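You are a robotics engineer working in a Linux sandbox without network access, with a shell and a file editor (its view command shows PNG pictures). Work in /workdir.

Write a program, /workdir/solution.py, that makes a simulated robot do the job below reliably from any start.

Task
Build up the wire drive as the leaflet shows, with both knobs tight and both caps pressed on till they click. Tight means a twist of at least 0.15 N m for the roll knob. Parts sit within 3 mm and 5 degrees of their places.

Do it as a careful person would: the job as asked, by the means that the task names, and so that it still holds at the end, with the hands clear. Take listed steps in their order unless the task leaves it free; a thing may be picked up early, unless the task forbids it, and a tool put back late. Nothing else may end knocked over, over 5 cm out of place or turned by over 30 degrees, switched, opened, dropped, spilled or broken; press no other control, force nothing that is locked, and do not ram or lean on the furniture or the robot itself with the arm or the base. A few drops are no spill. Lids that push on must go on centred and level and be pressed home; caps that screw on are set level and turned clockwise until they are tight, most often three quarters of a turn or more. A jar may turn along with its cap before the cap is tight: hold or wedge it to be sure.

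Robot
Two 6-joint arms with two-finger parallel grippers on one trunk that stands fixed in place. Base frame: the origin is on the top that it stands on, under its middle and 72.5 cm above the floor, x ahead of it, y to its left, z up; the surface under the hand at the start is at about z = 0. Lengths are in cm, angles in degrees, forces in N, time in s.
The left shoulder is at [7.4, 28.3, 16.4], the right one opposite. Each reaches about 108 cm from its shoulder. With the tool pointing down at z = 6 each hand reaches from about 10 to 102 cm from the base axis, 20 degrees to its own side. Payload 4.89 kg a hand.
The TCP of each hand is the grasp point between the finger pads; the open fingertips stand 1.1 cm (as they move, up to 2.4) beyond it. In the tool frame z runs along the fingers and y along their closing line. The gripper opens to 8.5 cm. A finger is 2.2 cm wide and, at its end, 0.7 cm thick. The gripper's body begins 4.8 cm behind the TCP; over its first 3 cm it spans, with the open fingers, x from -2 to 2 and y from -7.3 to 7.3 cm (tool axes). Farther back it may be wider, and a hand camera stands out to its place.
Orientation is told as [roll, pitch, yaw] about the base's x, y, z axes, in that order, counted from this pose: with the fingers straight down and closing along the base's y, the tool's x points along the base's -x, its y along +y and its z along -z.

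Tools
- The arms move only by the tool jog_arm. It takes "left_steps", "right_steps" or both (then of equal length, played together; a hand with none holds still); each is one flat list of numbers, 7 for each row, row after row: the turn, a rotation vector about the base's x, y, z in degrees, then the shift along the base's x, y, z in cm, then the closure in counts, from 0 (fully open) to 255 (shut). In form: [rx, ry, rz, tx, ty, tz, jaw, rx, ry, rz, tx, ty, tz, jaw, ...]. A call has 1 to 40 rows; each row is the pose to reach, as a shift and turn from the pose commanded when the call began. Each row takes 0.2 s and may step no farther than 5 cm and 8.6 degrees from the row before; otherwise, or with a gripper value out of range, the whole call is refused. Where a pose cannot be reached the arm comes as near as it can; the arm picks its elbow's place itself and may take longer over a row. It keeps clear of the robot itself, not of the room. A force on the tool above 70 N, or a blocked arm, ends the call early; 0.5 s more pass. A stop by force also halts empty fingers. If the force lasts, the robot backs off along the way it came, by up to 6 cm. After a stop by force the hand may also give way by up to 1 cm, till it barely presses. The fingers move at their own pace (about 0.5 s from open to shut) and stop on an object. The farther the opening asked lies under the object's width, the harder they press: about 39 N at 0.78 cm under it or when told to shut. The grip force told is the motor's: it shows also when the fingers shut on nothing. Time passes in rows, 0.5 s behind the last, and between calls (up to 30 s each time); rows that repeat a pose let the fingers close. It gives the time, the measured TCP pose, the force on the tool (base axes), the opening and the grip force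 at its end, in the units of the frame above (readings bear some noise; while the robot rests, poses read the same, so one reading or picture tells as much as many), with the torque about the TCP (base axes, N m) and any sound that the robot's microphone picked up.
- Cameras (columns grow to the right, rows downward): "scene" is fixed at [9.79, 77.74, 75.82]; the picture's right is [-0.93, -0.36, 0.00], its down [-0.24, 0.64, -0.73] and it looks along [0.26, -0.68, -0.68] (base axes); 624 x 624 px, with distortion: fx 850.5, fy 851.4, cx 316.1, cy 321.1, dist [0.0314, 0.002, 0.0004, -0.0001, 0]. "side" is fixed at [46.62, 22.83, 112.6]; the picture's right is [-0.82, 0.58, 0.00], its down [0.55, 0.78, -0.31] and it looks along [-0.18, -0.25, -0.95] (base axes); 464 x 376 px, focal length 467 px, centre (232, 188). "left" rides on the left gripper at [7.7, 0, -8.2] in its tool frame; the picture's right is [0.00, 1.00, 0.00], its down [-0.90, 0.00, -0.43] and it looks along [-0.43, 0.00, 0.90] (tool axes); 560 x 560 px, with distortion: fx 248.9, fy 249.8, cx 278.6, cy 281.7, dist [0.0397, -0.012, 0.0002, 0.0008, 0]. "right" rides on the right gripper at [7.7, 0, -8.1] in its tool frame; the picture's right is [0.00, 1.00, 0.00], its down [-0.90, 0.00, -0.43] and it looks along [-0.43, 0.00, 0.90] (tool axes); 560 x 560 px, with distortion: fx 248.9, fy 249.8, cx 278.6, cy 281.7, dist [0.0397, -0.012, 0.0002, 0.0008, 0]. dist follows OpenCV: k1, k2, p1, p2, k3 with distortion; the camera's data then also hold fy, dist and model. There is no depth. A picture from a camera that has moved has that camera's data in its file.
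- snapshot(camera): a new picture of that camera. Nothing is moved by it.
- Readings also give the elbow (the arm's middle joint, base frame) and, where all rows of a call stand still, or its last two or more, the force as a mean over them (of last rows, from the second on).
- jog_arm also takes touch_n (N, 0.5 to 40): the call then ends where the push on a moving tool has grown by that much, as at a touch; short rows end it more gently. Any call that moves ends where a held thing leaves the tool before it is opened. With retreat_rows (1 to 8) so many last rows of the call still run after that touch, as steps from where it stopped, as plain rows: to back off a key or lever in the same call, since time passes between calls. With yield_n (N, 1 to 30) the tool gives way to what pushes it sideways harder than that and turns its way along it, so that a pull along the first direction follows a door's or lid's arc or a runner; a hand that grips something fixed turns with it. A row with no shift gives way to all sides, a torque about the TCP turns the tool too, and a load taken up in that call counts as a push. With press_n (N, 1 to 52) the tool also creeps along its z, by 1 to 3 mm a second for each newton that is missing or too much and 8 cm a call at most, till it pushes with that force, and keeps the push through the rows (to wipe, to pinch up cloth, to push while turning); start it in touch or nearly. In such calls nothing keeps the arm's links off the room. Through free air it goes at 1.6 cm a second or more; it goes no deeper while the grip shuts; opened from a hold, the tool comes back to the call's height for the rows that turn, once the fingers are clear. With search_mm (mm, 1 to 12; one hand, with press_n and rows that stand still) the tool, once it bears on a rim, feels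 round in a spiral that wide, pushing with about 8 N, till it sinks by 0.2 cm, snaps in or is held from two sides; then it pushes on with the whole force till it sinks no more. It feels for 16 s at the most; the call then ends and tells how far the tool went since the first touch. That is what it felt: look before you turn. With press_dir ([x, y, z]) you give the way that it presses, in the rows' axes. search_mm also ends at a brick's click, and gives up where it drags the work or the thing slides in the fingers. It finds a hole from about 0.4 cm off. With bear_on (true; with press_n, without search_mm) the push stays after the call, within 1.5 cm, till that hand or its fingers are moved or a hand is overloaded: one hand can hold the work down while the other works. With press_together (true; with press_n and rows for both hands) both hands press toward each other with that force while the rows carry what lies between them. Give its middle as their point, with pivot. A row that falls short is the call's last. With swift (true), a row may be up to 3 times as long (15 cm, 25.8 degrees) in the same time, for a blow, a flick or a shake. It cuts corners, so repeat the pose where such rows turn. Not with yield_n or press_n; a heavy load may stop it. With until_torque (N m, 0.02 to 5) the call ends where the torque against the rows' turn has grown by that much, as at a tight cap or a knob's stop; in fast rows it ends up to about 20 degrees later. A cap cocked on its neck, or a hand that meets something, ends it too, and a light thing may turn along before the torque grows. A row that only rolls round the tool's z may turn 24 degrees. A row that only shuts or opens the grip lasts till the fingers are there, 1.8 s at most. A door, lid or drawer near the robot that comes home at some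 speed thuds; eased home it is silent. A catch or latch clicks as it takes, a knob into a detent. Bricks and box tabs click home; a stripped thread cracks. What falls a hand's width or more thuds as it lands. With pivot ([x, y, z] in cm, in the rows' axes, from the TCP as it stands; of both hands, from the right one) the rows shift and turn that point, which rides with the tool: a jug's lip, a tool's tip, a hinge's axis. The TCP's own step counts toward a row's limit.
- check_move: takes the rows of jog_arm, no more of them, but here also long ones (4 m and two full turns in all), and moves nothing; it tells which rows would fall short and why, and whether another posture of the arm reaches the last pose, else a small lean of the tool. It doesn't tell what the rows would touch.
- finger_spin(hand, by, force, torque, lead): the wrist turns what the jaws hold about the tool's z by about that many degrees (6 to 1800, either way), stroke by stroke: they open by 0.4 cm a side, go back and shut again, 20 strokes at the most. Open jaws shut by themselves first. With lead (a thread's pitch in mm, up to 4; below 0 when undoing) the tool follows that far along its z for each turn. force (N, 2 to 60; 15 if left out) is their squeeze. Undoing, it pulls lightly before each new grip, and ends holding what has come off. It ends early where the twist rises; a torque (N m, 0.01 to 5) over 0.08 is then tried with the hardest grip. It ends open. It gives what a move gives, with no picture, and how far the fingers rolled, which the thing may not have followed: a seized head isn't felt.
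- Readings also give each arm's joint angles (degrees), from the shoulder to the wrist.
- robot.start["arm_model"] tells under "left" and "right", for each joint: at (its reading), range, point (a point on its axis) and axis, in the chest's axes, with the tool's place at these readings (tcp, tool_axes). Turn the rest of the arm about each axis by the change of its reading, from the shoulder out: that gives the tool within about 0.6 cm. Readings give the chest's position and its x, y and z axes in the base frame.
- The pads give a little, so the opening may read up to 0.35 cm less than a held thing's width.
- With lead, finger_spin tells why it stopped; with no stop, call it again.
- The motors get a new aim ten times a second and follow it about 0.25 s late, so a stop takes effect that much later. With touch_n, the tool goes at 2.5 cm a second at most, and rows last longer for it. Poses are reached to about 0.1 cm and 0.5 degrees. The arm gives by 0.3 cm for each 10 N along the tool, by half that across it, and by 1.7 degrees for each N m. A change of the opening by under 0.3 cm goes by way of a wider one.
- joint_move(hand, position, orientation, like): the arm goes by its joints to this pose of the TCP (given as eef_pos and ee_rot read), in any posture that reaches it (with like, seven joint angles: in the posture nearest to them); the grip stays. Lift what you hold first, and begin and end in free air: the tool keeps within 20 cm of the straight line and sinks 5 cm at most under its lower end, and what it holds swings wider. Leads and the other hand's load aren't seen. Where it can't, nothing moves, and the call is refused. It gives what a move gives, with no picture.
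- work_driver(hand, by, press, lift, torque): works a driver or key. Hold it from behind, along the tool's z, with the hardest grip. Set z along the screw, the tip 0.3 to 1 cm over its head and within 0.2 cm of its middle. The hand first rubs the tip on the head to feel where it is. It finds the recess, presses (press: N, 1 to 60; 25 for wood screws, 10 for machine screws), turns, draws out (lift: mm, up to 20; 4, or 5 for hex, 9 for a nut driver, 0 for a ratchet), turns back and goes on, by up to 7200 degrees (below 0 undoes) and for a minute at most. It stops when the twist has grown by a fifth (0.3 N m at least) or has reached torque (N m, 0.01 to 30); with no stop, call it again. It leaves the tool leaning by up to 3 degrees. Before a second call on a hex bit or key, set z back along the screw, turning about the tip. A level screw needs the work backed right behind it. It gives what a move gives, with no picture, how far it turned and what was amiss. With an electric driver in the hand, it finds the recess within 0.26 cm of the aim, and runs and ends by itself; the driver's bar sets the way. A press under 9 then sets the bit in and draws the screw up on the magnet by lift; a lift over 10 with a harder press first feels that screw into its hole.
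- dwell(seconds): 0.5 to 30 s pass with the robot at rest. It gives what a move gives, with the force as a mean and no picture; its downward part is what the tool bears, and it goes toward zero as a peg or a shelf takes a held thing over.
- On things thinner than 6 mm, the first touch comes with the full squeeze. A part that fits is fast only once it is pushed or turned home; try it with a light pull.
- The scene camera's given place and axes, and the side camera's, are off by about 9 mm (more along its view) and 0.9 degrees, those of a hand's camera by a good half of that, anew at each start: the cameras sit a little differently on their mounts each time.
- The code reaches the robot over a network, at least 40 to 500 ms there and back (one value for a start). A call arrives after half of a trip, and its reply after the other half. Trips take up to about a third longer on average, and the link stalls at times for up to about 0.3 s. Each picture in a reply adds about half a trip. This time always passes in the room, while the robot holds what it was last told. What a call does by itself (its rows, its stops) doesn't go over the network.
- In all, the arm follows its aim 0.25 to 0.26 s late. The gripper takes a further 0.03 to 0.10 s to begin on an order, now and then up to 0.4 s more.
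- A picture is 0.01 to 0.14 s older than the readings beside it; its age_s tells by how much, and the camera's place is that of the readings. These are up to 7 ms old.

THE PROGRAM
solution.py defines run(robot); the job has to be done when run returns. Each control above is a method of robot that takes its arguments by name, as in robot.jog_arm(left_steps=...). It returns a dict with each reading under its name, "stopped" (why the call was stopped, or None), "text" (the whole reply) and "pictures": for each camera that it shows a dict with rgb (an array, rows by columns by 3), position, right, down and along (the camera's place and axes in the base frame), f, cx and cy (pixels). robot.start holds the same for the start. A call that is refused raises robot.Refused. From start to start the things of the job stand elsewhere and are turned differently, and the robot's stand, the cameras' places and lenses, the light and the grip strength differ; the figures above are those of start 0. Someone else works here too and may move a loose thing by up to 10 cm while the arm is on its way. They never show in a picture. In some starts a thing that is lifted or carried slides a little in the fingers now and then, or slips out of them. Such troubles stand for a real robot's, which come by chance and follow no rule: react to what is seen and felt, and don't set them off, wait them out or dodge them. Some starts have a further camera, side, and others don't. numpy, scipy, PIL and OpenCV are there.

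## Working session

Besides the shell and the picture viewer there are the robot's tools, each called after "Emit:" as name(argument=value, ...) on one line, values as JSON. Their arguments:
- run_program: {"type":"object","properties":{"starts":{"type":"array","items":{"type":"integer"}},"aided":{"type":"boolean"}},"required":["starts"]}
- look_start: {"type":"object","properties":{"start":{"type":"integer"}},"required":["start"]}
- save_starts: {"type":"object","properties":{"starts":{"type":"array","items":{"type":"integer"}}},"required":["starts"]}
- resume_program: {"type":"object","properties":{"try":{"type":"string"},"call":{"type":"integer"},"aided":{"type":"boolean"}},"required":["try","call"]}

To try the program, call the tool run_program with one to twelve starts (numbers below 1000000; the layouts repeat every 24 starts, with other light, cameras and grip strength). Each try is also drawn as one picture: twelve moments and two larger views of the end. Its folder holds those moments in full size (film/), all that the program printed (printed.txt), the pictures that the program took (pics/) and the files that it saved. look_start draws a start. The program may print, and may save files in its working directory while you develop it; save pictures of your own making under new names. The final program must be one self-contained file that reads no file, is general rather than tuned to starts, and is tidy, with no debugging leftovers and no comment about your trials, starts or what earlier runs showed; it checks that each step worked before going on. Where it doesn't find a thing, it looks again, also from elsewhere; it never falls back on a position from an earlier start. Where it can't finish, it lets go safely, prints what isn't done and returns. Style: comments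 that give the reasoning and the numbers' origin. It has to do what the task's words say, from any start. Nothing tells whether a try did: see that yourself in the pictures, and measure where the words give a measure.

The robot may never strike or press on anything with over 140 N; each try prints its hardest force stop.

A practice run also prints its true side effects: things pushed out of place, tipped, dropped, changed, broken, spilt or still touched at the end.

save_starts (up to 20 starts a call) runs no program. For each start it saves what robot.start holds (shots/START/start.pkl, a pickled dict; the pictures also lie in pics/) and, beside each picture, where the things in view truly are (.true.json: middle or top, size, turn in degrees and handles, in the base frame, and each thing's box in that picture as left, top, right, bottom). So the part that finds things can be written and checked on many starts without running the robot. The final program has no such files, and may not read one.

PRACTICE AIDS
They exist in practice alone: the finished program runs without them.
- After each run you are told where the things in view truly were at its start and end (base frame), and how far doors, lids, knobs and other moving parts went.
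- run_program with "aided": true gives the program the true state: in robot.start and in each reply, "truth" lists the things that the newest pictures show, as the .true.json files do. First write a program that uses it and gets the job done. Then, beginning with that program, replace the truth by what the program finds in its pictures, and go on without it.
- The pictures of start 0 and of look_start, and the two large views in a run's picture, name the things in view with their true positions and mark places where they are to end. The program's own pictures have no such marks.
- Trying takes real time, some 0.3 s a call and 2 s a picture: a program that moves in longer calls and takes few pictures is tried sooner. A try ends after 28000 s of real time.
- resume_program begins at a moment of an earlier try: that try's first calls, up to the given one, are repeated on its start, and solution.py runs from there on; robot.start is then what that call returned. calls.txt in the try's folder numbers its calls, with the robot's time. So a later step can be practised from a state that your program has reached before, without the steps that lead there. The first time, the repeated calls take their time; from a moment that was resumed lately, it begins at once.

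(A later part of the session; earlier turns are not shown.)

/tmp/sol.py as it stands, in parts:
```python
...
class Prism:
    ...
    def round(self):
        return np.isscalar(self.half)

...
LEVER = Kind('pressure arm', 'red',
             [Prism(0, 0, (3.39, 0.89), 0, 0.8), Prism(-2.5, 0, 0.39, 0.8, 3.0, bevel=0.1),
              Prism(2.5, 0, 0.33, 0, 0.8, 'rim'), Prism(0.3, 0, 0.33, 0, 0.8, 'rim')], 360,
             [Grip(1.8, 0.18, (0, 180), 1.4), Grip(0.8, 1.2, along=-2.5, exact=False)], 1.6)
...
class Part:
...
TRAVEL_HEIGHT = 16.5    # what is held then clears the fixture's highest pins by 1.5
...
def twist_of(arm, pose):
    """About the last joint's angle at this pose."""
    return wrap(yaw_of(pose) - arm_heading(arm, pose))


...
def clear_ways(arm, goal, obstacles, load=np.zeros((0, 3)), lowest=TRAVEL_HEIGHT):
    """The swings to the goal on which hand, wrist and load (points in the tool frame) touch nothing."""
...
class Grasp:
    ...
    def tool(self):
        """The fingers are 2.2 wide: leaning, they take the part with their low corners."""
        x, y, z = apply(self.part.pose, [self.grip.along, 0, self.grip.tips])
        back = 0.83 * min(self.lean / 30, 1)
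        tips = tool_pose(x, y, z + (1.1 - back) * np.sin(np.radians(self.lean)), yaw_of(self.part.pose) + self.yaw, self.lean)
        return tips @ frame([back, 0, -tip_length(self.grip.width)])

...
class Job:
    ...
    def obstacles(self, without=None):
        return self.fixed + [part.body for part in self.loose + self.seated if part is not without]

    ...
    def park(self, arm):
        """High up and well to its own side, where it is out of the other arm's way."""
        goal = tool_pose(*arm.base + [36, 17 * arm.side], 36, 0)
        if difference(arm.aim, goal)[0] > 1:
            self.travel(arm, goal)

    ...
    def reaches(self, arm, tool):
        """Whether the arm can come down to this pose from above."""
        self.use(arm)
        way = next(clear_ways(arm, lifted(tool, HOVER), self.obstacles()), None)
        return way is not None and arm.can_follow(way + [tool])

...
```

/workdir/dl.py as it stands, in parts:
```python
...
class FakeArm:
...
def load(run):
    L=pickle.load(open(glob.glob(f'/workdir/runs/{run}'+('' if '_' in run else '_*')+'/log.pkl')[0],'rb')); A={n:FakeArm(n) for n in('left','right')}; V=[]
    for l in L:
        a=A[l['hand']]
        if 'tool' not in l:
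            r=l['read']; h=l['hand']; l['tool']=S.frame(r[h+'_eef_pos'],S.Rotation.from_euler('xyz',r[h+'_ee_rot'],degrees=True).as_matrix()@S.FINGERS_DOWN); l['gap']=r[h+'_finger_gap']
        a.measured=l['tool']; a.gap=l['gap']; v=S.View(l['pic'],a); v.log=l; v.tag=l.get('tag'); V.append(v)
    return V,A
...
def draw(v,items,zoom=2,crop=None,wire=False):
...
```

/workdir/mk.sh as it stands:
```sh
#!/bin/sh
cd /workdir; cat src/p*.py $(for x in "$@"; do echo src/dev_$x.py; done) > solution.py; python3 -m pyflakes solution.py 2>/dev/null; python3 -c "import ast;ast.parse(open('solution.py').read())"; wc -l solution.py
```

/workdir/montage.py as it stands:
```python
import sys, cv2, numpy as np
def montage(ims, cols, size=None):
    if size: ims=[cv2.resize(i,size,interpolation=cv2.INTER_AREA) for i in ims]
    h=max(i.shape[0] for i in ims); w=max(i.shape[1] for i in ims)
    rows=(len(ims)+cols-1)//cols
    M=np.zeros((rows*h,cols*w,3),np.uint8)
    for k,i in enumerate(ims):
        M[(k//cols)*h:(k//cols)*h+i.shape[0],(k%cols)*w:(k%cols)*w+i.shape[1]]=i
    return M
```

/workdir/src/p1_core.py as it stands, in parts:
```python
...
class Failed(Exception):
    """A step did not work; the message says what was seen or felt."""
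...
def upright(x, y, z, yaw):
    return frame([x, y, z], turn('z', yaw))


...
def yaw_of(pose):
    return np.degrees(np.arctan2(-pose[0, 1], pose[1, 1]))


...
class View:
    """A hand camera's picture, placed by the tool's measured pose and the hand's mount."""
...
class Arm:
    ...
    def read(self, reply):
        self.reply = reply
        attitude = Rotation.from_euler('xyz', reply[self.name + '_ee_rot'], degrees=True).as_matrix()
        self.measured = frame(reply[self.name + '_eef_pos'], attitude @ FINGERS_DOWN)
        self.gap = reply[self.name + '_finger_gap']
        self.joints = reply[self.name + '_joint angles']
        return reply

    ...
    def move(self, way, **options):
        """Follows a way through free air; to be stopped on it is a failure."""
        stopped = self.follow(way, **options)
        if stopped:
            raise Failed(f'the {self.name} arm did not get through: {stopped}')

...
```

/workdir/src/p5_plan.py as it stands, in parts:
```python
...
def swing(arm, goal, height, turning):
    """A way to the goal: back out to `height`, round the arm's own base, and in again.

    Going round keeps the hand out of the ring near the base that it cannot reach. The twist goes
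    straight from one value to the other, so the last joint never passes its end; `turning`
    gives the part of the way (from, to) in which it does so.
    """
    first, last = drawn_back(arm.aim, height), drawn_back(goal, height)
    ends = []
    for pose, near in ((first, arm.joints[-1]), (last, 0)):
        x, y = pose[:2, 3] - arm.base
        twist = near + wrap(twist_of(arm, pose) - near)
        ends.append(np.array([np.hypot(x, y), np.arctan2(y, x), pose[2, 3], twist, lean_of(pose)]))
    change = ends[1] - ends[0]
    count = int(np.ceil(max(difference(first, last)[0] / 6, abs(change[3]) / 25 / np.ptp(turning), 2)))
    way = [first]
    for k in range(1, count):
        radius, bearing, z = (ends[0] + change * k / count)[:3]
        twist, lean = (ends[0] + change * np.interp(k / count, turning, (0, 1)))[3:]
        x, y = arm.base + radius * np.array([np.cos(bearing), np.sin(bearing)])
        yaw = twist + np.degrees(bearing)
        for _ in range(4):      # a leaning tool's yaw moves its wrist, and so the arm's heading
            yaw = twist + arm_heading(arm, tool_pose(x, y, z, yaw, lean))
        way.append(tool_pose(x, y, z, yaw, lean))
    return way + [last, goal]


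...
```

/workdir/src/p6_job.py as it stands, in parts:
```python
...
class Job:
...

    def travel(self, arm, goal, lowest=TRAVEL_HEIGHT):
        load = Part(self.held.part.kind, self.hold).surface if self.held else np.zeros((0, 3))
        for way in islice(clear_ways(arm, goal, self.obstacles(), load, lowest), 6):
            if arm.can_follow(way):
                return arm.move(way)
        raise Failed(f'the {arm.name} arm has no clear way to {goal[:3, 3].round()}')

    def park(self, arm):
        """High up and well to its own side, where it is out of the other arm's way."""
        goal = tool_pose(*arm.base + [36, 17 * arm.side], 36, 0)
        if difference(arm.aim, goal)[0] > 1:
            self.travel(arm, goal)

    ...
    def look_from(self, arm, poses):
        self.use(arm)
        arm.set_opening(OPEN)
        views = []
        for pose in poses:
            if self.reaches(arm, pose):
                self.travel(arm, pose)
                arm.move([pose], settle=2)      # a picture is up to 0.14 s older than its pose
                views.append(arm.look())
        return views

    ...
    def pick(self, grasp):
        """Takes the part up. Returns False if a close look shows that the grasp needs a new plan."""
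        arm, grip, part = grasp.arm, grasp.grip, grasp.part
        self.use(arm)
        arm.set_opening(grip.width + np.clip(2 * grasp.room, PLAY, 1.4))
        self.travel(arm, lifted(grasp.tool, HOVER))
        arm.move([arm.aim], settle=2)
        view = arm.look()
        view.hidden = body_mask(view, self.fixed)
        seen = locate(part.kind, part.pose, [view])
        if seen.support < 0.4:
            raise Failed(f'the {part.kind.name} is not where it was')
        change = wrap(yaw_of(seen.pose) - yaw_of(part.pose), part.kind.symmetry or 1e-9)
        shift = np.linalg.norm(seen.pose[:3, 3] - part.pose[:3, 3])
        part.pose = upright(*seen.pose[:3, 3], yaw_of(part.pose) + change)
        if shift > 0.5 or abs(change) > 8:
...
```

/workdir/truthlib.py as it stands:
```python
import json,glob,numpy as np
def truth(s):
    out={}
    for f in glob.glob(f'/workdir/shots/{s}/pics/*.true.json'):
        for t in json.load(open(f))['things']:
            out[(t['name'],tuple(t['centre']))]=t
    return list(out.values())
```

```bash
cd /workdir; cat runs/012_start0/trace.txt | cut -c1-420 | head -40
```

```text
[50 50]     check_move {}    ['right hand would fall short: row 3, 4, 5, 6, 7, 8, 9 (row 3: joint 6 at its end (1 is at the shoulder); short by 0.2 cm and 7.0 degrees; another posture of the arm reaches the last pose)']
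[51 50]     check_move {}    ['right hand would fall short: row 4, 5, 6, 7, 8, 9 (row 4: joint 6 at its end (1 is at the shoulder); short by 0.5 cm and 25.0 degrees; another posture of the arm reaches the last pose)']
[52 50]     check_move {}    ['right hand would fall short: row 3, 4, 5, 6, 7, 8, 9 (row 3: joint 6 at its end (1 is at the shoulder); short by 0.2 cm and 5.0 degrees; another posture of the arm reaches the last pose)']
[53 50]     check_move {}    ['right hand would fall short: row 4, 5, 6, 7, 8, 9 (row 4: joint 6 at its end (1 is at the shoulder); short by 2.7 cm and 11.0 degrees; another posture of the arm reaches the last pose)']
[54 50]     check_move {}    ['right hand would fall short: row 11, 12, 13, 14 (row 11: joint 6 at its end (1 is at the shoulder); short by 3.2 cm and 23.0 degrees; another posture of the arm reaches the last pose)']
[55 50]     check_move {}    ['right hand would fall short: row 3, 4, 5, 6, 7 (row 3: joint 6 at its end (1 is at the shoulder); short by 1.1 cm and 8.0 degrees; another posture of the arm reaches the last pose)']
[56 50]     check_move {}    ['right hand would fall short: row 4, 5, 6, 7, 8, 9 (row 4: joint 6 at its end (1 is at the shoulder); short by 2.6 cm and 10.0 degrees; another posture of the arm reaches the last pose)']
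[57 50]     check_move {}    ['right hand would fall short: row 11, 12, 13, 14 (row 11: joint 6 at its end (1 is at the shoulder); short by 3.3 cm and 23.0 degrees; another posture of the arm reaches the last pose)']
[58 50]     check_move {}    ['right hand would fall short: row 3, 4, 5, 6, 7 (row 3: joint 6 at its end (1 is at the shoulder); short by 1.2 cm and 8.0 degrees; another posture of the arm reaches the last pose)']
[58 50] survey FAILED the right arm has no clear way to [ 42. -59.  36.]
[59 50]     check_move {}    ['right hand would fall short: row 4, 5, 6, 7, 8, 9 (row 4: joint 6 at its end (1 is at the shoulder); short by 2.7 cm and 11.0 degrees; another posture of the arm reaches the last pose)']
[60 50]     check_move {}    ['right hand would fall short: row 11, 12, 13, 14 (row 11: joint 6 at its end (1 is at the shoulder); short by 3.2 cm and 23.0 degrees; another posture of the arm reaches the last pose)']
[61 50]     check_move {}    ['right hand would fall short: row 3, 4, 5, 6, 7 (row 3: joint 6 at its end (1 is at the shoulder); short by 1.1 cm and 8.0 degrees; another posture of the arm reaches the last pose)']
[62 50]     check_move {}    ['right hand would fall short: row 4, 5, 6, 7, 8, 9 (row 4: joint 6 at its end (1 is at the shoulder); short by 2.6 cm and 10.0 degrees; another posture of the arm reaches the last pose)']
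[63 50]     check_move {}    ['right hand would fall short: row 11, 12, 13, 14 (row 11: joint 6 at its end (1 is at the shoulder); short by 3.3 cm and 23.0 degrees; another posture of the arm reaches the last pose)']
[64 50]     check_move {}    ['right hand would fall short: row 3, 4, 5, 6, 7 (row 3: joint 6 at its end (1 is at the shoulder); short by 1.2 cm and 8.0 degrees; another posture of the arm reaches the last pose)']
[64 50] survey FAILED the right arm has no clear way to [ 42. -59.  36.]
[65 50]     check_move {}    ['right hand would fall short: row 4, 5, 6, 7, 8, 9 (row 4: joint 6 at its end (1 is at the shoulder); short by 2.7 cm and 11.0 degrees; another posture of the arm reaches the last pose)']
[66 50]     check_move {}    ['right hand would fall short: row 11, 12, 13, 14 (row 11: joint 6 at its end (1 is at the shoulder); short by 3.2 cm and 23.0 degrees; another posture of the arm reaches the last pose)']
[67 50]     check_move {}    ['right hand would fall short: row 3, 4, 5, 6, 7 (row 3: joint 6 at its end (1 is at the shoulder); short by 1.1 cm and 8.0 degrees; another posture of the arm reaches the last pose)']
[68 50]     check_move {}    ['right hand would fall short: row 4, 5, 6, 7, 8, 9 (row 4: joint 6 at its end (1 is at the shoulder); short by 2.6 cm and 10.0 degrees; another posture of the arm reaches the last pose)']
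[69 50]     check_move {}    ['right hand would fall short: row 11, 12, 13, 14 (row 11: joint 6 at its end (1 is at the shoulder); short by 3.3 cm and 23.0 degrees; another posture of the arm reaches the last pose)']
[70 50]     check_move {}    ['right hand would fall short: row 3, 4, 5, 6, 7 (row 3: joint 6 at its end (1 is at the shoulder); short by 1.2 cm and 8.0 degrees; another posture of the arm reaches the last pose)']
[70 50] survey FAILED the right arm has no clear way to [ 42. -59.  36.]
[71 50]     check_move {}    ['right hand would fall short: row 4, 5, 6, 7, 8, 9 (row 4: joint 6 at its end (1 is at the shoulder); short by 2.7 cm and 11.0 degrees; another posture of the arm reaches the last pose)']
[72 50]     check_move {}    ['right hand would fall short: row 11, 12, 13, 14 (row 11: joint 6 at its end (1 is at the shoulder); short by 3.2 cm and 23.0 degrees; another posture of the arm reaches the last pose)']
[73 50]     check_move {}    ['right hand would fall short: row 3, 4, 5, 6, 7 (row 3: joint 6 at its end (1 is at the shoulder); short by 1.1 cm and 8.0 degrees; another posture of the arm reaches the last pose)']
[74 50]     check_move {}    ['right hand would fall short: row 4, 5, 6, 7, 8, 9 (row 4: joint 6 at its end (1 is at the shoulder); short by 2.6 cm and 10.0 degrees; another posture of the arm reaches the last pose)']
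[75 50]     check_move {}    ['right hand would fall short: row 11, 12, 13, 14 (row 11: joint 6 at its end (1 is at the shoulder); short by 3.3 cm and 23.0 degrees; another posture of the arm reaches the last pose)']
[76 50]     check_move {}    ['right hand would fall short: row 3, 4, 5, 6, 7 (row 3: joint 6 at its end (1 is at the shoulder); short by 1.2 cm and 8.0 degrees; another posture of the arm reaches the last pose)']
[76 50] survey FAILED the right arm has no clear way to [ 42. -59.  36.]
[77 50]     check_move {}    ['right hand would fall short: row 4, 5, 6, 7, 8, 9 (row 4: joint 6 at its end (1 is at the shoulder); short by 2.7 cm and 11.0 degrees; another posture of the arm reaches the last pose)']
[78 50]     check_move {}    ['right hand would fall short: row 11, 12, 13, 14 (row 11: joint 6 at its end (1 is at the shoulder); short by 3.2 cm and 23.0 degrees; another posture of the arm reaches the last pose)']
[79 50]     check_move {}    ['right hand would fall short: row 3, 4, 5, 6, 7 (row 3: joint 6 at its end (1 is at the shoulder); short by 1.1 cm and 8.0 degrees; another posture of the arm reaches the last pose)']
[80 50]     check_move {}    ['right hand would fall short: row 4, 5, 6, 7, 8, 9 (row 4: joint 6 at its end (1 is at the shoulder); short by 2.6 cm and 10.0 degrees; another posture of the arm reaches the last pose)']
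[81 50]     check_move {}    ['right hand would fall short: row 11, 12, 13, 14 (row 11: joint 6 at its end (1 is at the shoulder); short by 3.3 cm and 23.0 degrees; another posture of the arm reaches the last pose)']
[82 50]     check_move {}    ['right hand would fall short: row 3, 4, 5, 6, 7 (row 3: joint 6 at its end (1 is at the shoulder); short by 1.2 cm and 8.0 degrees; another posture of the arm reaches the last pose)']
[82 50] Traceback (most recent call last):
  File "solution.py", line 1335, in run
    try: _run(Spy(robot))
```

```bash
cd /workdir; cat >> dl.py <<'E'
KN={k.name:k for k in S.KINDS}
def loadj(run):
    L=pickle.load(open(glob.glob(f'/workdir/runs/{run}'+('' if '_' in run else '_*')+'/log.pkl')[0],'rb')); A={n:FakeArm(n) for n in('left','right')}; V=[]
    for l in L:
        a=A[l['hand']]; a.measured=l['tool']; a.gap=l['gap']; a.mount=l['mount']
        if l['hue'] is not None: a.bench_hue=l['hue']
        l['pic']['rgb']=cv2.imdecode(l['pic']['rgb'],1); v=S.View(l['pic'],a); v.log=l; v.tag=l['tag']; V.append(v)
    return V,A
E
python3 - <<'E'
from dl import *
V,A=loadj('012')
for v in V: print(v.log['call'],v.arm.name,v.tool[:3,3],round(S.yaw_of(v.tool)),round(S.twist_of(v.arm,v.tool)))
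L=pickle.load(open('runs/010_start1/log.pkl','rb')); V,A=load('010_start1')
for l,v in zip(L,V): print(l['hand'],l['joints'][l['hand']=='right'],round(S.twist_of(v.arm,v.tool)))
E
```

```text
7 left [42.26 35.8  32.03] 0 -11
12 left [27.97 35.98 30.16] 0 -14
17 left [23.88 13.29 29.93] 0 26
22 left [42.01 13.13 32.01] 0 22
29 right [ 42.05 -35.78  32.  ] 0 12
34 right [ 27.9  -36.18  30.14] 0 14
39 right [ 23.88 -13.15  29.99] 0 -27
44 right [ 41.94 -12.95  31.7 ] 0 -22
49 right [30.67 -0.29 17.14] -90 -134
left [-12.0, -21.1, 0.0, 111.0, 89.9, 89.9, -12.0] -12
right [-11.8, -20.9, 0.0, 110.7, 89.9, 90.0, -11.8] 12
left [-13.4, -25.5, 0.0, 113.8, 63.9, 95.5, -12.2] -13
right [-13.8, -25.8, 0.0, 114.1, 64.0, 95.9, -12.4] 14
left [26.6, -13.8, 0.0, 106.7, 70.2, 79.2, 24.4] 27
right [26.5, -13.6, 0.0, 106.8, 70.4, 79.3, 24.5] -27
left [22.1, -6.9, 0.0, 100.3, 93.3, 89.8, 22.1] 22
right [22.2, -6.2, 0.0, 99.7, 93.3, 90.1, 22.3] -22
left [43.9, 2.8, 0.0, 113.9, 116.3, 90.1, -46.1] -46
left [43.8, 2.6, 0.0, 114.3, 117.0, 90.1, 43.8] 44
left [43.7, 2.7, 0.0, 114.0, 116.6, 90.1, 133.7] 134
left [35.6, 9.0, 0.0, 97.3, 85.7, 75.8, 33.0] 36
right [43.2, 2.6, 0.0, 114.6, 117.0, 90.1, 133.1] -133
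right [43.4, 2.5, 0.0, 114.2, 116.6, 89.9, 43.3] -43
right [43.6, 2.5, 0.0, 114.1, 116.4, 90.0, -46.2] 46
right [35.2, 8.9, 0.0, 97.3, 85.3, 75.8, 32.6] -35
```

```bash
cd /workdir; cat > ed.py <<'E'
def sub(f,a,b,n=1):
    import glob
    f=glob.glob(f'/workdir/src/{f}*')[0]; s=open(f).read(); assert s.count(a)==n,(f,a,s.count(a)); open(f,'w').write(s.replace(a,b))
def block(f,a,b,new):
    import glob
    f=glob.glob(f'/workdir/src/{f}*')[0]; s=open(f).read(); i=s.index(a); j=s.index(b,i+1) if b else len(s); open(f,'w').write(s[:i]+new+s[j:])
E
python3 - <<'E'
from ed import *
sub('p1',"self.joints = reply[self.name + '_joint angles']","self.twist = self.side * reply[self.name + '_joint angles'][-1]    # the right arm's readings are mirrored")
sub('p5','arm.joints[-1]','arm.twist'); sub('p6','arm.joints[-1]','arm.twist')
block('p6','    def travel(','    def park(','''    def way_to(self, arm, goal, lowest=TRAVEL_HEIGHT):
        load = Part(self.held.part.kind, self.hold).surface if self.held else np.zeros((0, 3))
        return next(filter(arm.can_follow, islice(clear_ways(arm, goal, self.obstacles(), load, lowest), 6)), None)

    def travel(self, arm, goal, lowest=TRAVEL_HEIGHT):
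        way = self.way_to(arm, goal, lowest)
        if way is None:
            raise Failed(f'the {arm.name} arm has no clear way to {goal[:3, 3].round()}')
        arm.move(way, settle=2)

''')
sub('p6','''            if self.reaches(arm, pose):
                self.travel(arm, pose)
                arm.move([pose], settle=2)      # a picture is up to 0.14 s older than its pose
''','''            way = self.way_to(arm, pose)
            if way:
                arm.move(way, settle=2)     # a picture is up to 0.14 s older than its pose
''')
sub('p6','''        arm.move([arm.aim], settle=2)
''','')
E
./mk.sh log
```

```text
1340 solution.py
```

Emit:
run_program(starts=[0], aided=true)

```text
start 0: the program ran to its end; ended at 938 s after 690 calls; force stops 0; side effects: none; picture: runs/013_start0/film.png
truly, at the start (base frame, cm): wire guide middle [35.4, 25.8, 1.2], turned -77.0 degrees; wire guide middle [17.5, 22.4, 1.2], turned -33.0 degrees; wire guide middle [37.9, 21.1, 1.2], turned 71.0 degrees; roll spacer middle [26.6, 21.8, 0.4], turned -59.0 degrees; drive roll middle [32.4, 17.4, 0.6], turned 1.0 degrees; pressure arm middle [11.0, 11.8, 1.5], turned -116.0 degrees; pressure roll middle [40.0, 15.6, 0.6], turned 32.0 degrees; roll spacer middle [15.2, 0.9, 0.4], turned 17.0 degrees; drive roll middle [21.9, -25.9, 0.6], turned -174.0 degrees; pressure arm middle [33.7, -25.6, 1.5], turned 175.0 degrees; pressure roll middle [27.9, -34.3, 0.6], turned 45.0 degrees; drive guard middle [52.1, -25.8, 1.4], turned 12.0 degrees; roll knob middle [18.5, 10.9, 0.8], turned 13.0 degrees; axle cap middle [3.4, 12.6, 0.7], turned -160.0 degrees; roll knob middle [14.5, -14.7, 0.8], turned 111.0 degrees; axle cap middle [46.5, -3.9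, 0.7], turned 105.0 degrees
truly, at the end (base frame, cm): wire guide middle [30.0, -8.0, 7.2], turned -90.0 degrees; wire guide middle [30.0, 8.0, 7.2], turned -90.0 degrees; wire guide middle [30.0, 0.0, 7.2], turned 89.0 degrees; roll spacer middle [27.9, 3.7, 6.4], turned -64.0 degrees; drive roll middle [32.4, 17.4, 0.6], turned 1.0 degrees; pressure arm middle [36.1, 58.0, 1.5], turned 0.0 degrees; pressure roll middle [40.0, 15.6, 0.6], turned 32.0 degrees; roll spacer middle [28.0, -3.8, 6.4], turned 2.0 degrees; drive roll middle [21.9, -25.9, 0.6], turned -174.0 degrees; pressure arm middle [33.1, -5.6, 7.5], turned -50.0 degrees; pressure roll middle [27.9, -34.3, 0.6], turned 45.0 degrees; drive guard middle [52.1, -25.8, 1.4], turned 12.0 degrees; roll knob middle [18.5, 10.9, 0.8], turned 13.0 degrees; axle cap middle [3.4, 12.6, 0.7], turned -160.0 degrees; roll knob middle [14.5, -14.7, 0.8], turned 111.0 degrees; axle cap middle [46.5, -3.9, 0.7], turned 105.0 degrees
Trouble: the pressure arm is not where it was.
Trouble: no pressure arm is within reach.
Trouble: no pressure arm is within reach.
Trouble: no pressure arm is within reach.
Trouble: no pressure arm is within reach.
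seated 6 t 937.5 calls 690
```

```bash
cd /workdir; cut -c1-330 runs/013_start0/trace.txt | head -90
```

```text
[56 80] survey F(30.77 -0.00 0.00|0.0 0.0) 16 loose [('guide', 18, 22, 0.84), ('guide', 38, 21, 0.81), ('guide', 35, 26, 0.77), ('spacer', 15, 1, 0.86), ('spacer', 27, 22, 0.8), ('arm', 11, 12, 0.76), ('arm', 34, -26, 0.73), ('roll', 32, 17, 0.82), ('roll', 22, -26, 0.8), ('roll', 40, 16, 0.76), ('roll', 28, -34, 0.75), ('knob',
[58 80] plan_direct left wire guide (37.86 21.07 0.00|-108.6 0.0) w2.0 tool(37.86 21.07 3.30|-18.6 0.0) room 1.83 yaw 0 cpu 0.1
[66 99]     jog_arm {'touch_n': 6} [37.84, 21.04, 3.2] [-1.0, 0.1, -0.5] 3.42 []
[72 105]     look 17 held err(tool) [-0.01  0.02  0.  ] yaw -1 tilt 0
[73 107] pick True (37.89 21.10 0.00|-107.6 0.0) gap 2.00 cpu 0.2
[80 116]     look 18 held err(tool) [ 0.01 -0.05 -0.04] yaw -1 tilt 0
[81 119]     jog_arm {'touch_n': 10} [30.11, 0.0, 9.28] [0.8, -0.2, 1.2] 2.0 ['stopped in row 10 (left hand): touch']
[84 123] insert SEATED 1 cpu 0.1
[88 130]     check_move {}    ['right hand would fall short: row 16, 17, 18 (row 16: the arm would meet the other arm; short by 8.4 cm and 4.0 degrees; no clear posture reaches the last pose from here; it does with the tool turned by [15.0, 3.0, 0.0] degrees abo']
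[90 130] plan_direct right wire guide (35.35 25.79 0.00|104.2 0.0) w2.0 tool(35.35 25.79 3.30|14.2 0.0) room 4.37 yaw 0 cpu 0.3
[100 151]     jog_arm {'touch_n': 6} [35.35, 25.79, 3.27] [-0.9, 1.0, -0.7] 3.4 []
[103 154]     look 21 held err(tool) [-0.05  0.03  0.  ] yaw -0 tilt 0
[104 156] pick True (35.35 25.77 0.00|103.2 0.0) gap 2.01 cpu 0.3
[111 165]     look 22 held err(tool) [-0.    0.01 -0.05] yaw -0 tilt 0
[112 168]     jog_arm {'touch_n': 10} [30.04, -8.06, 9.27] [-2.2, -0.7, 4.8] 2.01 []
[115 172] insert SEATED 2 cpu 0.1
[116 172]     check_move {}    ['right hand would fall short: row 7, 8, 9 (row 7: the arm would meet the other arm; short by 5.8 cm and 9.0 degrees; no clear posture reaches the last pose from here; it does with the tool turned by [15.0, 3.0, 0.0] degrees about t']
[117 172]     check_move {}    ['right hand would fall short: row 7, 8, 9 (row 7: the arm would meet the other arm; short by 4.6 cm and 18.0 degrees; no clear posture reaches the last pose from here; it does with the tool turned by [15.0, 3.0, 0.0] degrees about ']
[118 172]     check_move {}    ['right hand would fall short: row 7, 8, 9 (row 7: the arm would meet the other arm; short by 5.3 cm and 5.0 degrees; no clear posture reaches the last pose from here; it does with the tool turned by [29.0, 6.0, 0.0] degrees about t']
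[118 172] plan_direct none cpu 0.1
[119 172]     check_move {}    ['right hand would fall short: row 7, 8, 9 (row 7: the arm would meet the other arm; short by 5.8 cm and 9.0 degrees; no clear posture reaches the last pose from here; it does with the tool turned by [15.0, 3.0, 0.0] degrees about t']
[120 172]     check_move {}    ['right hand would fall short: row 7, 8, 9 (row 7: the arm would meet the other arm; short by 4.6 cm and 18.0 degrees; no clear posture reaches the last pose from here; it does with the tool turned by [15.0, 3.0, 0.0] degrees about ']
[121 172]     check_move {}    ['right hand would fall short: row 7, 8, 9 (row 7: the arm would meet the other arm; short by 5.3 cm and 5.0 degrees; no clear posture reaches the last pose from here; it does with the tool turned by [29.0, 6.0, 0.0] degrees about t']
[122 172]     check_move {}    ['right hand would fall short: row 6, 7, 8, 9 (row 6: the arm would meet the other arm; short by 1.3 cm and 2.0 degrees; no clear posture reaches the last pose from here)']
[123 172]     check_move {}    ['right hand would fall short: row 7, 8, 9, 10 (row 7: the arm would meet the other arm; short by 4.6 cm and 17.0 degrees; no clear posture reaches the last pose from here)']
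[124 172]     check_move {}    ['right hand would fall short: row 7, 8 (row 7: the arm would meet the other arm; short by 9.1 cm and 0.0 degrees; no clear posture reaches the last pose from here; it does with the tool turned by [14.0, 3.0, -4.0] degrees about the']
[128 181] plan_fetch left wire guide (17.52 22.46 0.00|147.1 0.0) w1.2 tool(18.62 21.75 3.29|-32.9 50.0) room 2.35 cpu 0.6
[137 196]     jog_arm {'touch_n': 6} [18.7, 21.7, 3.46] [-0.8, -0.9, 0.1] 2.58 []
[143 202]     look 25 held err(tool) [ 0.07 -0.04  0.08] yaw -1 tilt 0
[144 204] pick True (17.52 22.39 0.00|147.8 0.0) gap 1.19 cpu 0.2
[148 211]     jog_arm {'touch_n': 5} [35.97, 28.64, 3.34] [0.3, -0.6, 0.9] 1.19 ['stopped in row 13 (left hand): touch']
[150 214] set_down (35.96 29.95 0.00|89.8 0.0) cpu 0.2
[155 220] plan_direct right wire guide (35.96 29.95 0.00|89.8 0.0) w2.0 tool(35.96 29.95 3.30|-0.2 0.0) room 7.61 yaw 0 cpu 0.3
[165 241]     jog_arm {'touch_n': 6} [35.86, 30.1, 3.34] [-0.2, 1.0, 1.0] 3.4 []
[171 247]     look 27 held err(tool) [-0.06 -0.01  0.  ] yaw 1 tilt 0
[172 249] pick True (35.95 30.05 0.00|88.9 0.0) gap 2.02 cpu 0.4
[179 258]     look 28 held err(tool) [-0.05 -0.   -0.02] yaw -0 tilt 1
[180 261]     jog_arm {'touch_n': 10} [30.15, 8.04, 9.28] [-0.5, -0.3, 4.6] 2.02 []
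[183 265] insert SEATED 3 cpu 0.1
[185 265] plan_direct right roll spacer (15.24 0.84 0.00|44.4 0.0) w2.6 tool(15.24 0.84 2.55|59.4 0.0) room 1.14 yaw 45 cpu 0.6
[193 278]     jog_arm {'touch_n': 6} [15.24, 0.92, 2.46] [-0.4, 0.0, 0.2] 3.99 []
[199 284]     look 31 held err(tool) [-0.06  0.04  0.  ] yaw 0 tilt 0
[200 286] pick True (15.22 0.81 0.00|44.4 0.0) gap 2.52 cpu 0.1
[207 294]     look 32 held err(tool) [-0.04  0.04  0.04] yaw 0 tilt 0
[208 299]     jog_arm {'touch_n': 10} [27.88, -3.81, 9.25] [0.8, 0.6, 0.1] 2.52 []
[209 301]     jog_arm {'touch_n': 10} [27.91, -3.86, 8.68] [0.2, -0.4, 3.1] 2.52 []
[212 305] insert SEATED 4 cpu 0.1
[214 305] plan_direct right roll spacer (26.60 21.82 0.00|125.7 0.0) w2.6 tool(26.60 21.82 2.55|80.7 0.0) room 1.37 yaw 75 cpu 0.3
[222 317]     jog_arm {'touch_n': 6} [26.65, 21.64, 2.58] [0.2, -0.5, -0.2] 4.04 []
[228 324]     look 35 held err(tool) [ 0.02  0.01 -0.  ] yaw -0 tilt 0
[229 325] pick True (26.60 21.82 0.00|125.7 0.0) gap 2.58 cpu 0.1
[236 334]     look 36 held err(tool) [-0.04 -0.05  0.  ] yaw -0 tilt 0
[237 340]     jog_arm {'touch_n': 10} [27.92, 3.78, 9.03] [0.2, -0.2, 0.6] 2.58 []
[238 342]     jog_arm {'touch_n': 10} [27.89, 3.75, 8.5] [-0.2, -0.1, 1.0] 2.58 ['stopped in row 7 (right hand): touch']
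[241 345] insert SEATED 5 cpu 0.1
[245 353]     check_move {}    ['left hand would fall short: row 16, 17, 18 (row 16: joint 6 at its end (1 is at the shoulder); short by 1.4 cm and 56.0 degrees; another posture of the arm reaches the last pose)']
[245 353] plan_direct none cpu 0.3
[246 353] plan_fetch left pressure arm (11.02 11.80 0.00|-115.6 0.0) w1.8 tool(10.28 10.27 2.82|-115.6 20.0) room 1.43 cpu 1.3
[255 371]     jog_arm {'touch_n': 6} [10.39, 10.14, 2.79] [0.3, -0.1, -0.6] 3.2 []
[261 377]     look 39 held err(tool) [ 0.01 -0.    0.  ] yaw -0 tilt 0
[262 378] pick True (11.05 11.76 0.00|-115.6 0.0) gap 1.82 cpu 0.2
[263 378]     check_move {}    ['left hand would fall short: row 3, 4, 5, 6, 7, 8, 9 (row 3: the arm would meet the other arm; short by 0.5 cm and 0.0 degrees; no clear posture reaches the last pose from here; it does with the tool turned by [-7.0, -12.0, -5.0] d']
[264 378]     check_move {}    ['left hand would fall short: row 5, 6, 7, 8 (row 5: the arm would meet the other arm; short by 2.1 cm and 2.0 degrees; another posture of the arm reaches the last pose)']
[265 378]     check_move {}    ["left hand would fall short: row 4, 5, 6, 7, 8, 9 (row 4: the arm would meet the robot's body; short by 2.4 cm and 2.0 degrees; another posture of the arm reaches the last pose)"]
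[266 378]     check_move {}    ['left hand would fall short: row 4, 5, 6, 7, 8 (row 4: the arm would meet the other arm; short by 4.1 cm and 0.0 degrees; another posture of the arm reaches the last pose)']
[267 378]     check_move {}    ['left hand would fall short: row 4, 5, 6, 7, 8, 9 (row 4: the arm would meet the other arm; short by 3.1 cm and 0.0 degrees; another posture of the arm reaches the last pose)']
[268 378]     check_move {}    ['left hand would fall short: row 3, 4, 5, 6, 7, 8, 9 (row 3: the arm would meet the other arm; short by 2.8 cm and 2.0 degrees; no clear posture reaches the last pose from here; it does with the tool turned by [-11.0, -10.0, -4.0] ']
[269 378]     check_move {}    ['left hand would fall short: row 4, 5, 6, 7, 8, 9 (row 4: the arm would meet the other arm; short by 2.5 cm and 0.0 degrees; another posture of the arm reaches the last pose)']
[270 378]     check_move {}    ["left hand would fall short: row 3, 4, 5, 6, 7, 8 (row 3: the arm would meet the robot's body; short by 0.3 cm and 1.0 degrees; another posture of the arm reaches the last pose)"]
[271 378]     check_move {}    ['left hand would fall short: row 3, 4, 5, 6, 7, 8, 9 (row 3: the arm would meet the other arm; short by 2.3 cm and 2.0 degrees; no clear posture reaches the last pose from here; it does with the tool turned by [0.0, -14.0, -5.0] de']
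[272 378]     check_move {}    ['left hand would fall short: row 5, 6, 7, 8, 9 (row 5: the arm would meet the other arm; short by 3.2 cm and 1.0 degrees; no clear posture reaches the last pose from here; it does with the tool turned by [-4.0, -14.0, -4.0] degrees']
[273 378]     check_move {}    ['left hand would fall short: row 3, 4, 5, 6, 7, 8, 9, 10 (row 3: the arm would meet the other arm; short by 1.2 cm and 1.0 degrees; no clear posture reaches the last pose from here; it does with the tool turned by [0.0, -14.0, -5.0']
[274 378]     check_move {}    ['left hand would fall short: row 3, 4, 5, 6, 7, 8, 9 (row 3: the arm would meet the other arm; short by 3.4 cm and 6.0 degrees; another posture of the arm reaches the last pose)']
[275 378]     check_move {}    ["left hand would fall short: row 3, 4, 5, 6, 7, 8, 9, 10 (row 3: the arm would meet the robot's body; short by 0.9 cm and 6.0 degrees; no clear posture reaches the last pose from here; it does with the tool turned by [12.0, -7.0, 5"]
[276 378]     check_move {}    ["left hand would fall short: row 3, 4, 5, 6, 7, 8 (row 3: the arm would meet the robot's body; short by 3.1 cm and 12.0 degrees; no clear posture reaches the last pose from here; it does with the tool turned by [12.0, -7.0, 5.0] de"]
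[277 378]     check_move {}    ['left hand would fall short: row 4, 5, 6, 7, 8 (row 4: the arm would meet the other arm; short by 1.1 cm and 3.0 degrees; no clear posture reaches the last pose from here; it does with the tool turned by [-14.0, -4.0, 4.0] degrees ']
[278 378]     check_move {}    ['left hand would fall short: row 3, 4, 5, 6, 7, 8, 9 (row 3: the arm would meet the other arm; short by 4.0 cm and 7.0 degrees; no clear posture reaches the last pose from here; it does with the tool turned by [-4.0, -14.0, -4.0] d']
[279 378]     check_move {}    ['left hand would fall short: row 3, 4, 5, 6, 7, 8 (row 3: the arm would meet the other arm; short by 4.7 cm and 15.0 degrees; no clear posture reaches the last pose from here; it does with the tool turned by [-12.0, 7.0, 5.0] degre']
[280 378]     check_move {}    ['left hand would fall short: row 3, 4, 5, 6, 7, 8 (row 3: the arm would meet the other arm; short by 4.7 cm and 15.0 degrees; no clear posture reaches the last pose from here; it does with the tool turned by [-12.0, 7.0, 5.0] degre']
[281 378]     check_move {}    ["left hand would fall short: row 3, 4, 5, 6, 7, 8 (row 3: the arm would meet the robot's body; short by 2.9 cm and 17.0 degrees; no clear posture reaches the last pose from here; it does with the tool turned by [7.0, -12.0, 5.0] de"]
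[286 397]     jog_arm {'touch_n': 5} [35.7, 57.93, 2.95] [0.3, -0.1, 0.5] 1.82 ['stopped in row 13 (left hand): touch']
[288 400] set_down (33.93 57.93 0.00|-0.2 0.0) cpu 1.4
[289 400]     check_move {}    ['left hand would fall short: row 16, 17, 18 (row 16: joint 6 at its end (1 is at the shoulder); short by 1.3 cm and 54.0 degrees; another posture of the arm reaches the last pose)']
[291 404] plan_direct none cpu 0.6
[292 404] plan_fetch left pressure arm (33.93 57.93 0.00|-0.2 0.0) w1.8 tool(35.64 57.93 2.82|-0.2 20.0) room 10.63 cpu 1.3
[300 417]     jog_arm {'touch_n': 6} [35.45, 58.08, 2.76] [-0.5, -0.3, 0.4] 3.22 []
[306 423]     look 41 held err(tool) [0.03 0.01 0.01] yaw -1 tilt 0
[307 425] pick True (33.93 57.94 0.00|-0.1 0.0) gap 1.83 cpu 0.1
[311 431]     jog_arm {'touch_n': 5} [37.82, 57.98, 2.84] [-0.2, -1.1, 1.2] 1.83 []
[313 434] set_down (36.14 57.97 0.00|0.4 0.0) cpu 0.3
```

```bash
cd /workdir; cut -c1-230 runs/013_start0/trace.txt | tail -n +91 | grep -v check_move | head -40; python3 - <<'E'
from dl import *
V,A=loadj('013')
print([(i,v.tag,v.log['call']) for i,v in enumerate(V) if 38<i<56])
E
```

```text
[315 438] plan_direct none cpu 0.6
[316 438] plan_fetch left pressure arm (36.14 57.97 0.00|0.4 0.0) w1.8 tool(37.85 57.98 2.82|0.4 20.0) room 9.13 cpu 1.4
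[319 444] pick FAILED the pressure arm is not where it was
[373 521] survey F(30.77 -0.02 0.00|-0.0 0.0) 10 loose [('arm', 34, -26, 0.75), ('roll', 32, 17, 0.84), ('roll', 22, -26, 0.84), ('roll', 28, -34, 0.75), ('roll', 40, 16, 0.74), ('knob', 18, 11, 0.77), ('knob', 14, -15, 0.63), ('c
[374 521] plan_direct none cpu 0.0
[375 521] plan_fetch left pressure arm (33.70 -25.63 0.00|174.5 0.0) w1.8 tool(32.31 -25.50 2.59|-5.5 0.0) room 5.44 cpu 0.7
[383 539]     jog_arm {'touch_n': 6} [32.21, -25.51, 2.62] [0.0, 0.5, 0.0] 3.23 []
[389 546]     look 60 held err(tool) [-0.11 -0.02  0.  ] yaw -1 tilt 0
[390 548] pick True (33.70 -25.61 0.00|174.6 0.0) gap 1.79 cpu 0.1
[447 578]     jog_arm {'touch_n': 5} [47.42, 54.84, 2.54] [-0.2, -0.5, 0.0] 1.79 ['stopped in row 13 (left hand): touch']
[449 580] set_down (48.08 55.98 0.00|-119.8 0.0) cpu 1.9
[450 580] plan_direct none cpu 0.0
[451 580] plan_fetch left pressure arm (48.08 55.98 0.00|-119.8 0.0) w1.8 tool(47.38 54.77 2.59|60.2 0.0) room 4.69 cpu 0.5
[459 591]     jog_arm {'touch_n': 6} [47.35, 54.89, 2.48] [0.9, -0.2, -0.3] 3.23 []
[465 597]     look 62 held err(tool) [-0.   -0.02  0.  ] yaw -1 tilt 0
[466 599] pick True (48.07 56.01 0.00|-119.6 0.0) gap 1.81 cpu 0.1
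[470 606]     jog_arm {'touch_n': 5} [47.34, 54.76, 2.71] [0.8, 0.4, 0.0] 1.81 ['stopped in row 13 (left hand): touch']
[472 608] set_down (48.06 56.00 0.00|-119.9 0.0) cpu 0.4
[473 608] plan_direct none cpu 0.0
[474 608] plan_fetch left pressure arm (48.06 56.00 0.00|-119.9 0.0) w1.8 tool(47.37 54.79 2.59|60.1 0.0) room 4.72 cpu 0.6
[482 620]     jog_arm {'touch_n': 6} [47.27, 54.92, 2.62] [0.5, -0.2, 0.1] 3.21 []
[488 626]     look 64 held err(tool) [-0.04 -0.02 -0.  ] yaw 0 tilt 0
[489 628] pick True (48.03 56.00 0.00|-120.2 0.0) gap 1.80 cpu 0.1
[493 634]     jog_arm {'touch_n': 5} [47.39, 54.8, 2.56] [-0.3, 0.1, 0.5] 1.8 ['stopped in row 13 (left hand): touch']
[495 637] set_down (48.09 56.02 0.00|-120.2 0.0) cpu 0.3
[497 637] plan_direct left pressure arm (48.09 56.02 0.00|-120.2 0.0) w1.8 tool(47.38 54.81 2.59|-120.2 0.0) room 5.12 yaw -50 cpu 0.2
[506 653]     jog_arm {'touch_n': 6} [47.4, 54.64, 2.64] [-0.4, 0.5, -0.4] 3.24 []
[512 659]     look 66 held err(tool) [ 0.   -0.07  0.  ] yaw -0 tilt 0
[513 661] pick True (48.10 56.04 0.00|-120.1 0.0) gap 1.78 cpu 0.1
[521 676]     look 67 held err(tool) [0.06 0.04 0.14] yaw -0 tilt 3
[522 680]     jog_arm {'touch_n': 10} [34.07, -6.77, 8.57] [-1.0, -0.2, 0.0] 1.78 ['stopped in row 18 (left hand): touch']
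[525 684] insert SEATED 6 cpu 0.2
[525 684] plan_direct none cpu 0.0
[525 684] plan_fetch none cpu 0.0
[579 761] survey F(30.77 -0.01 0.00|-0.0 0.0) 9 loose [('roll', 32, 17, 0.87), ('roll', 22, -26, 0.83), ('roll', 28, -34, 0.78), ('roll', 40, 16, 0.74), ('knob', 18, 11, 0.73), ('knob', 15, -15, 0.72), ('cap', 46, -4, 0.8), ('cap'
[579 761] plan_direct none cpu 0.0
[579 761] plan_fetch none cpu 0.0
[633 844] survey F(30.77 -0.02 0.00|-0.0 0.0) 9 loose [('roll', 32, 17, 0.82), ('roll', 22, -26, 0.81), ('roll', 40, 16, 0.77), ('roll', 28, -34, 0.74), ('knob', 18, 11, 0.72), ('knob', 14, -15, 0.66), ('cap', 46, -4, 0.8), ('cap'
[633 844] plan_direct none cpu 0.0
[633 844] plan_fetch none cpu 0.0
[(39, 'pick', 261), (40, 'pick', 295), (41, 'pick', 306), (42, 'pick', 319), (43, 'look_from', 322), (44, 'look_from', 325), (45, 'look_from', 328), (46, 'look_from', 331), (47, 'look_from', 336), (48, 'look_from', 339), (49, 'look_from', 342), (50, 'look_from', 345), (51, 'look_from', 348), (52, 'look_from', 351), (53, 'look_from', 354), (54, 'look_from', 357), (55, 'look_from', 364)]
```

```bash
cd /workdir; python3 - <<'E'
from dl import *
V,A=loadj('013')
ims=[draw(V[i],[(S.LEVER.shape,S.upright(36.14,57.97,0,0.4))],zoom=1) for i in (40,42,43,44)]
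cv2.imwrite('v/a.png',np.vstack([np.hstack(ims[:2]),np.hstack(ims[2:])]))
E
```

```text
(no output)
```

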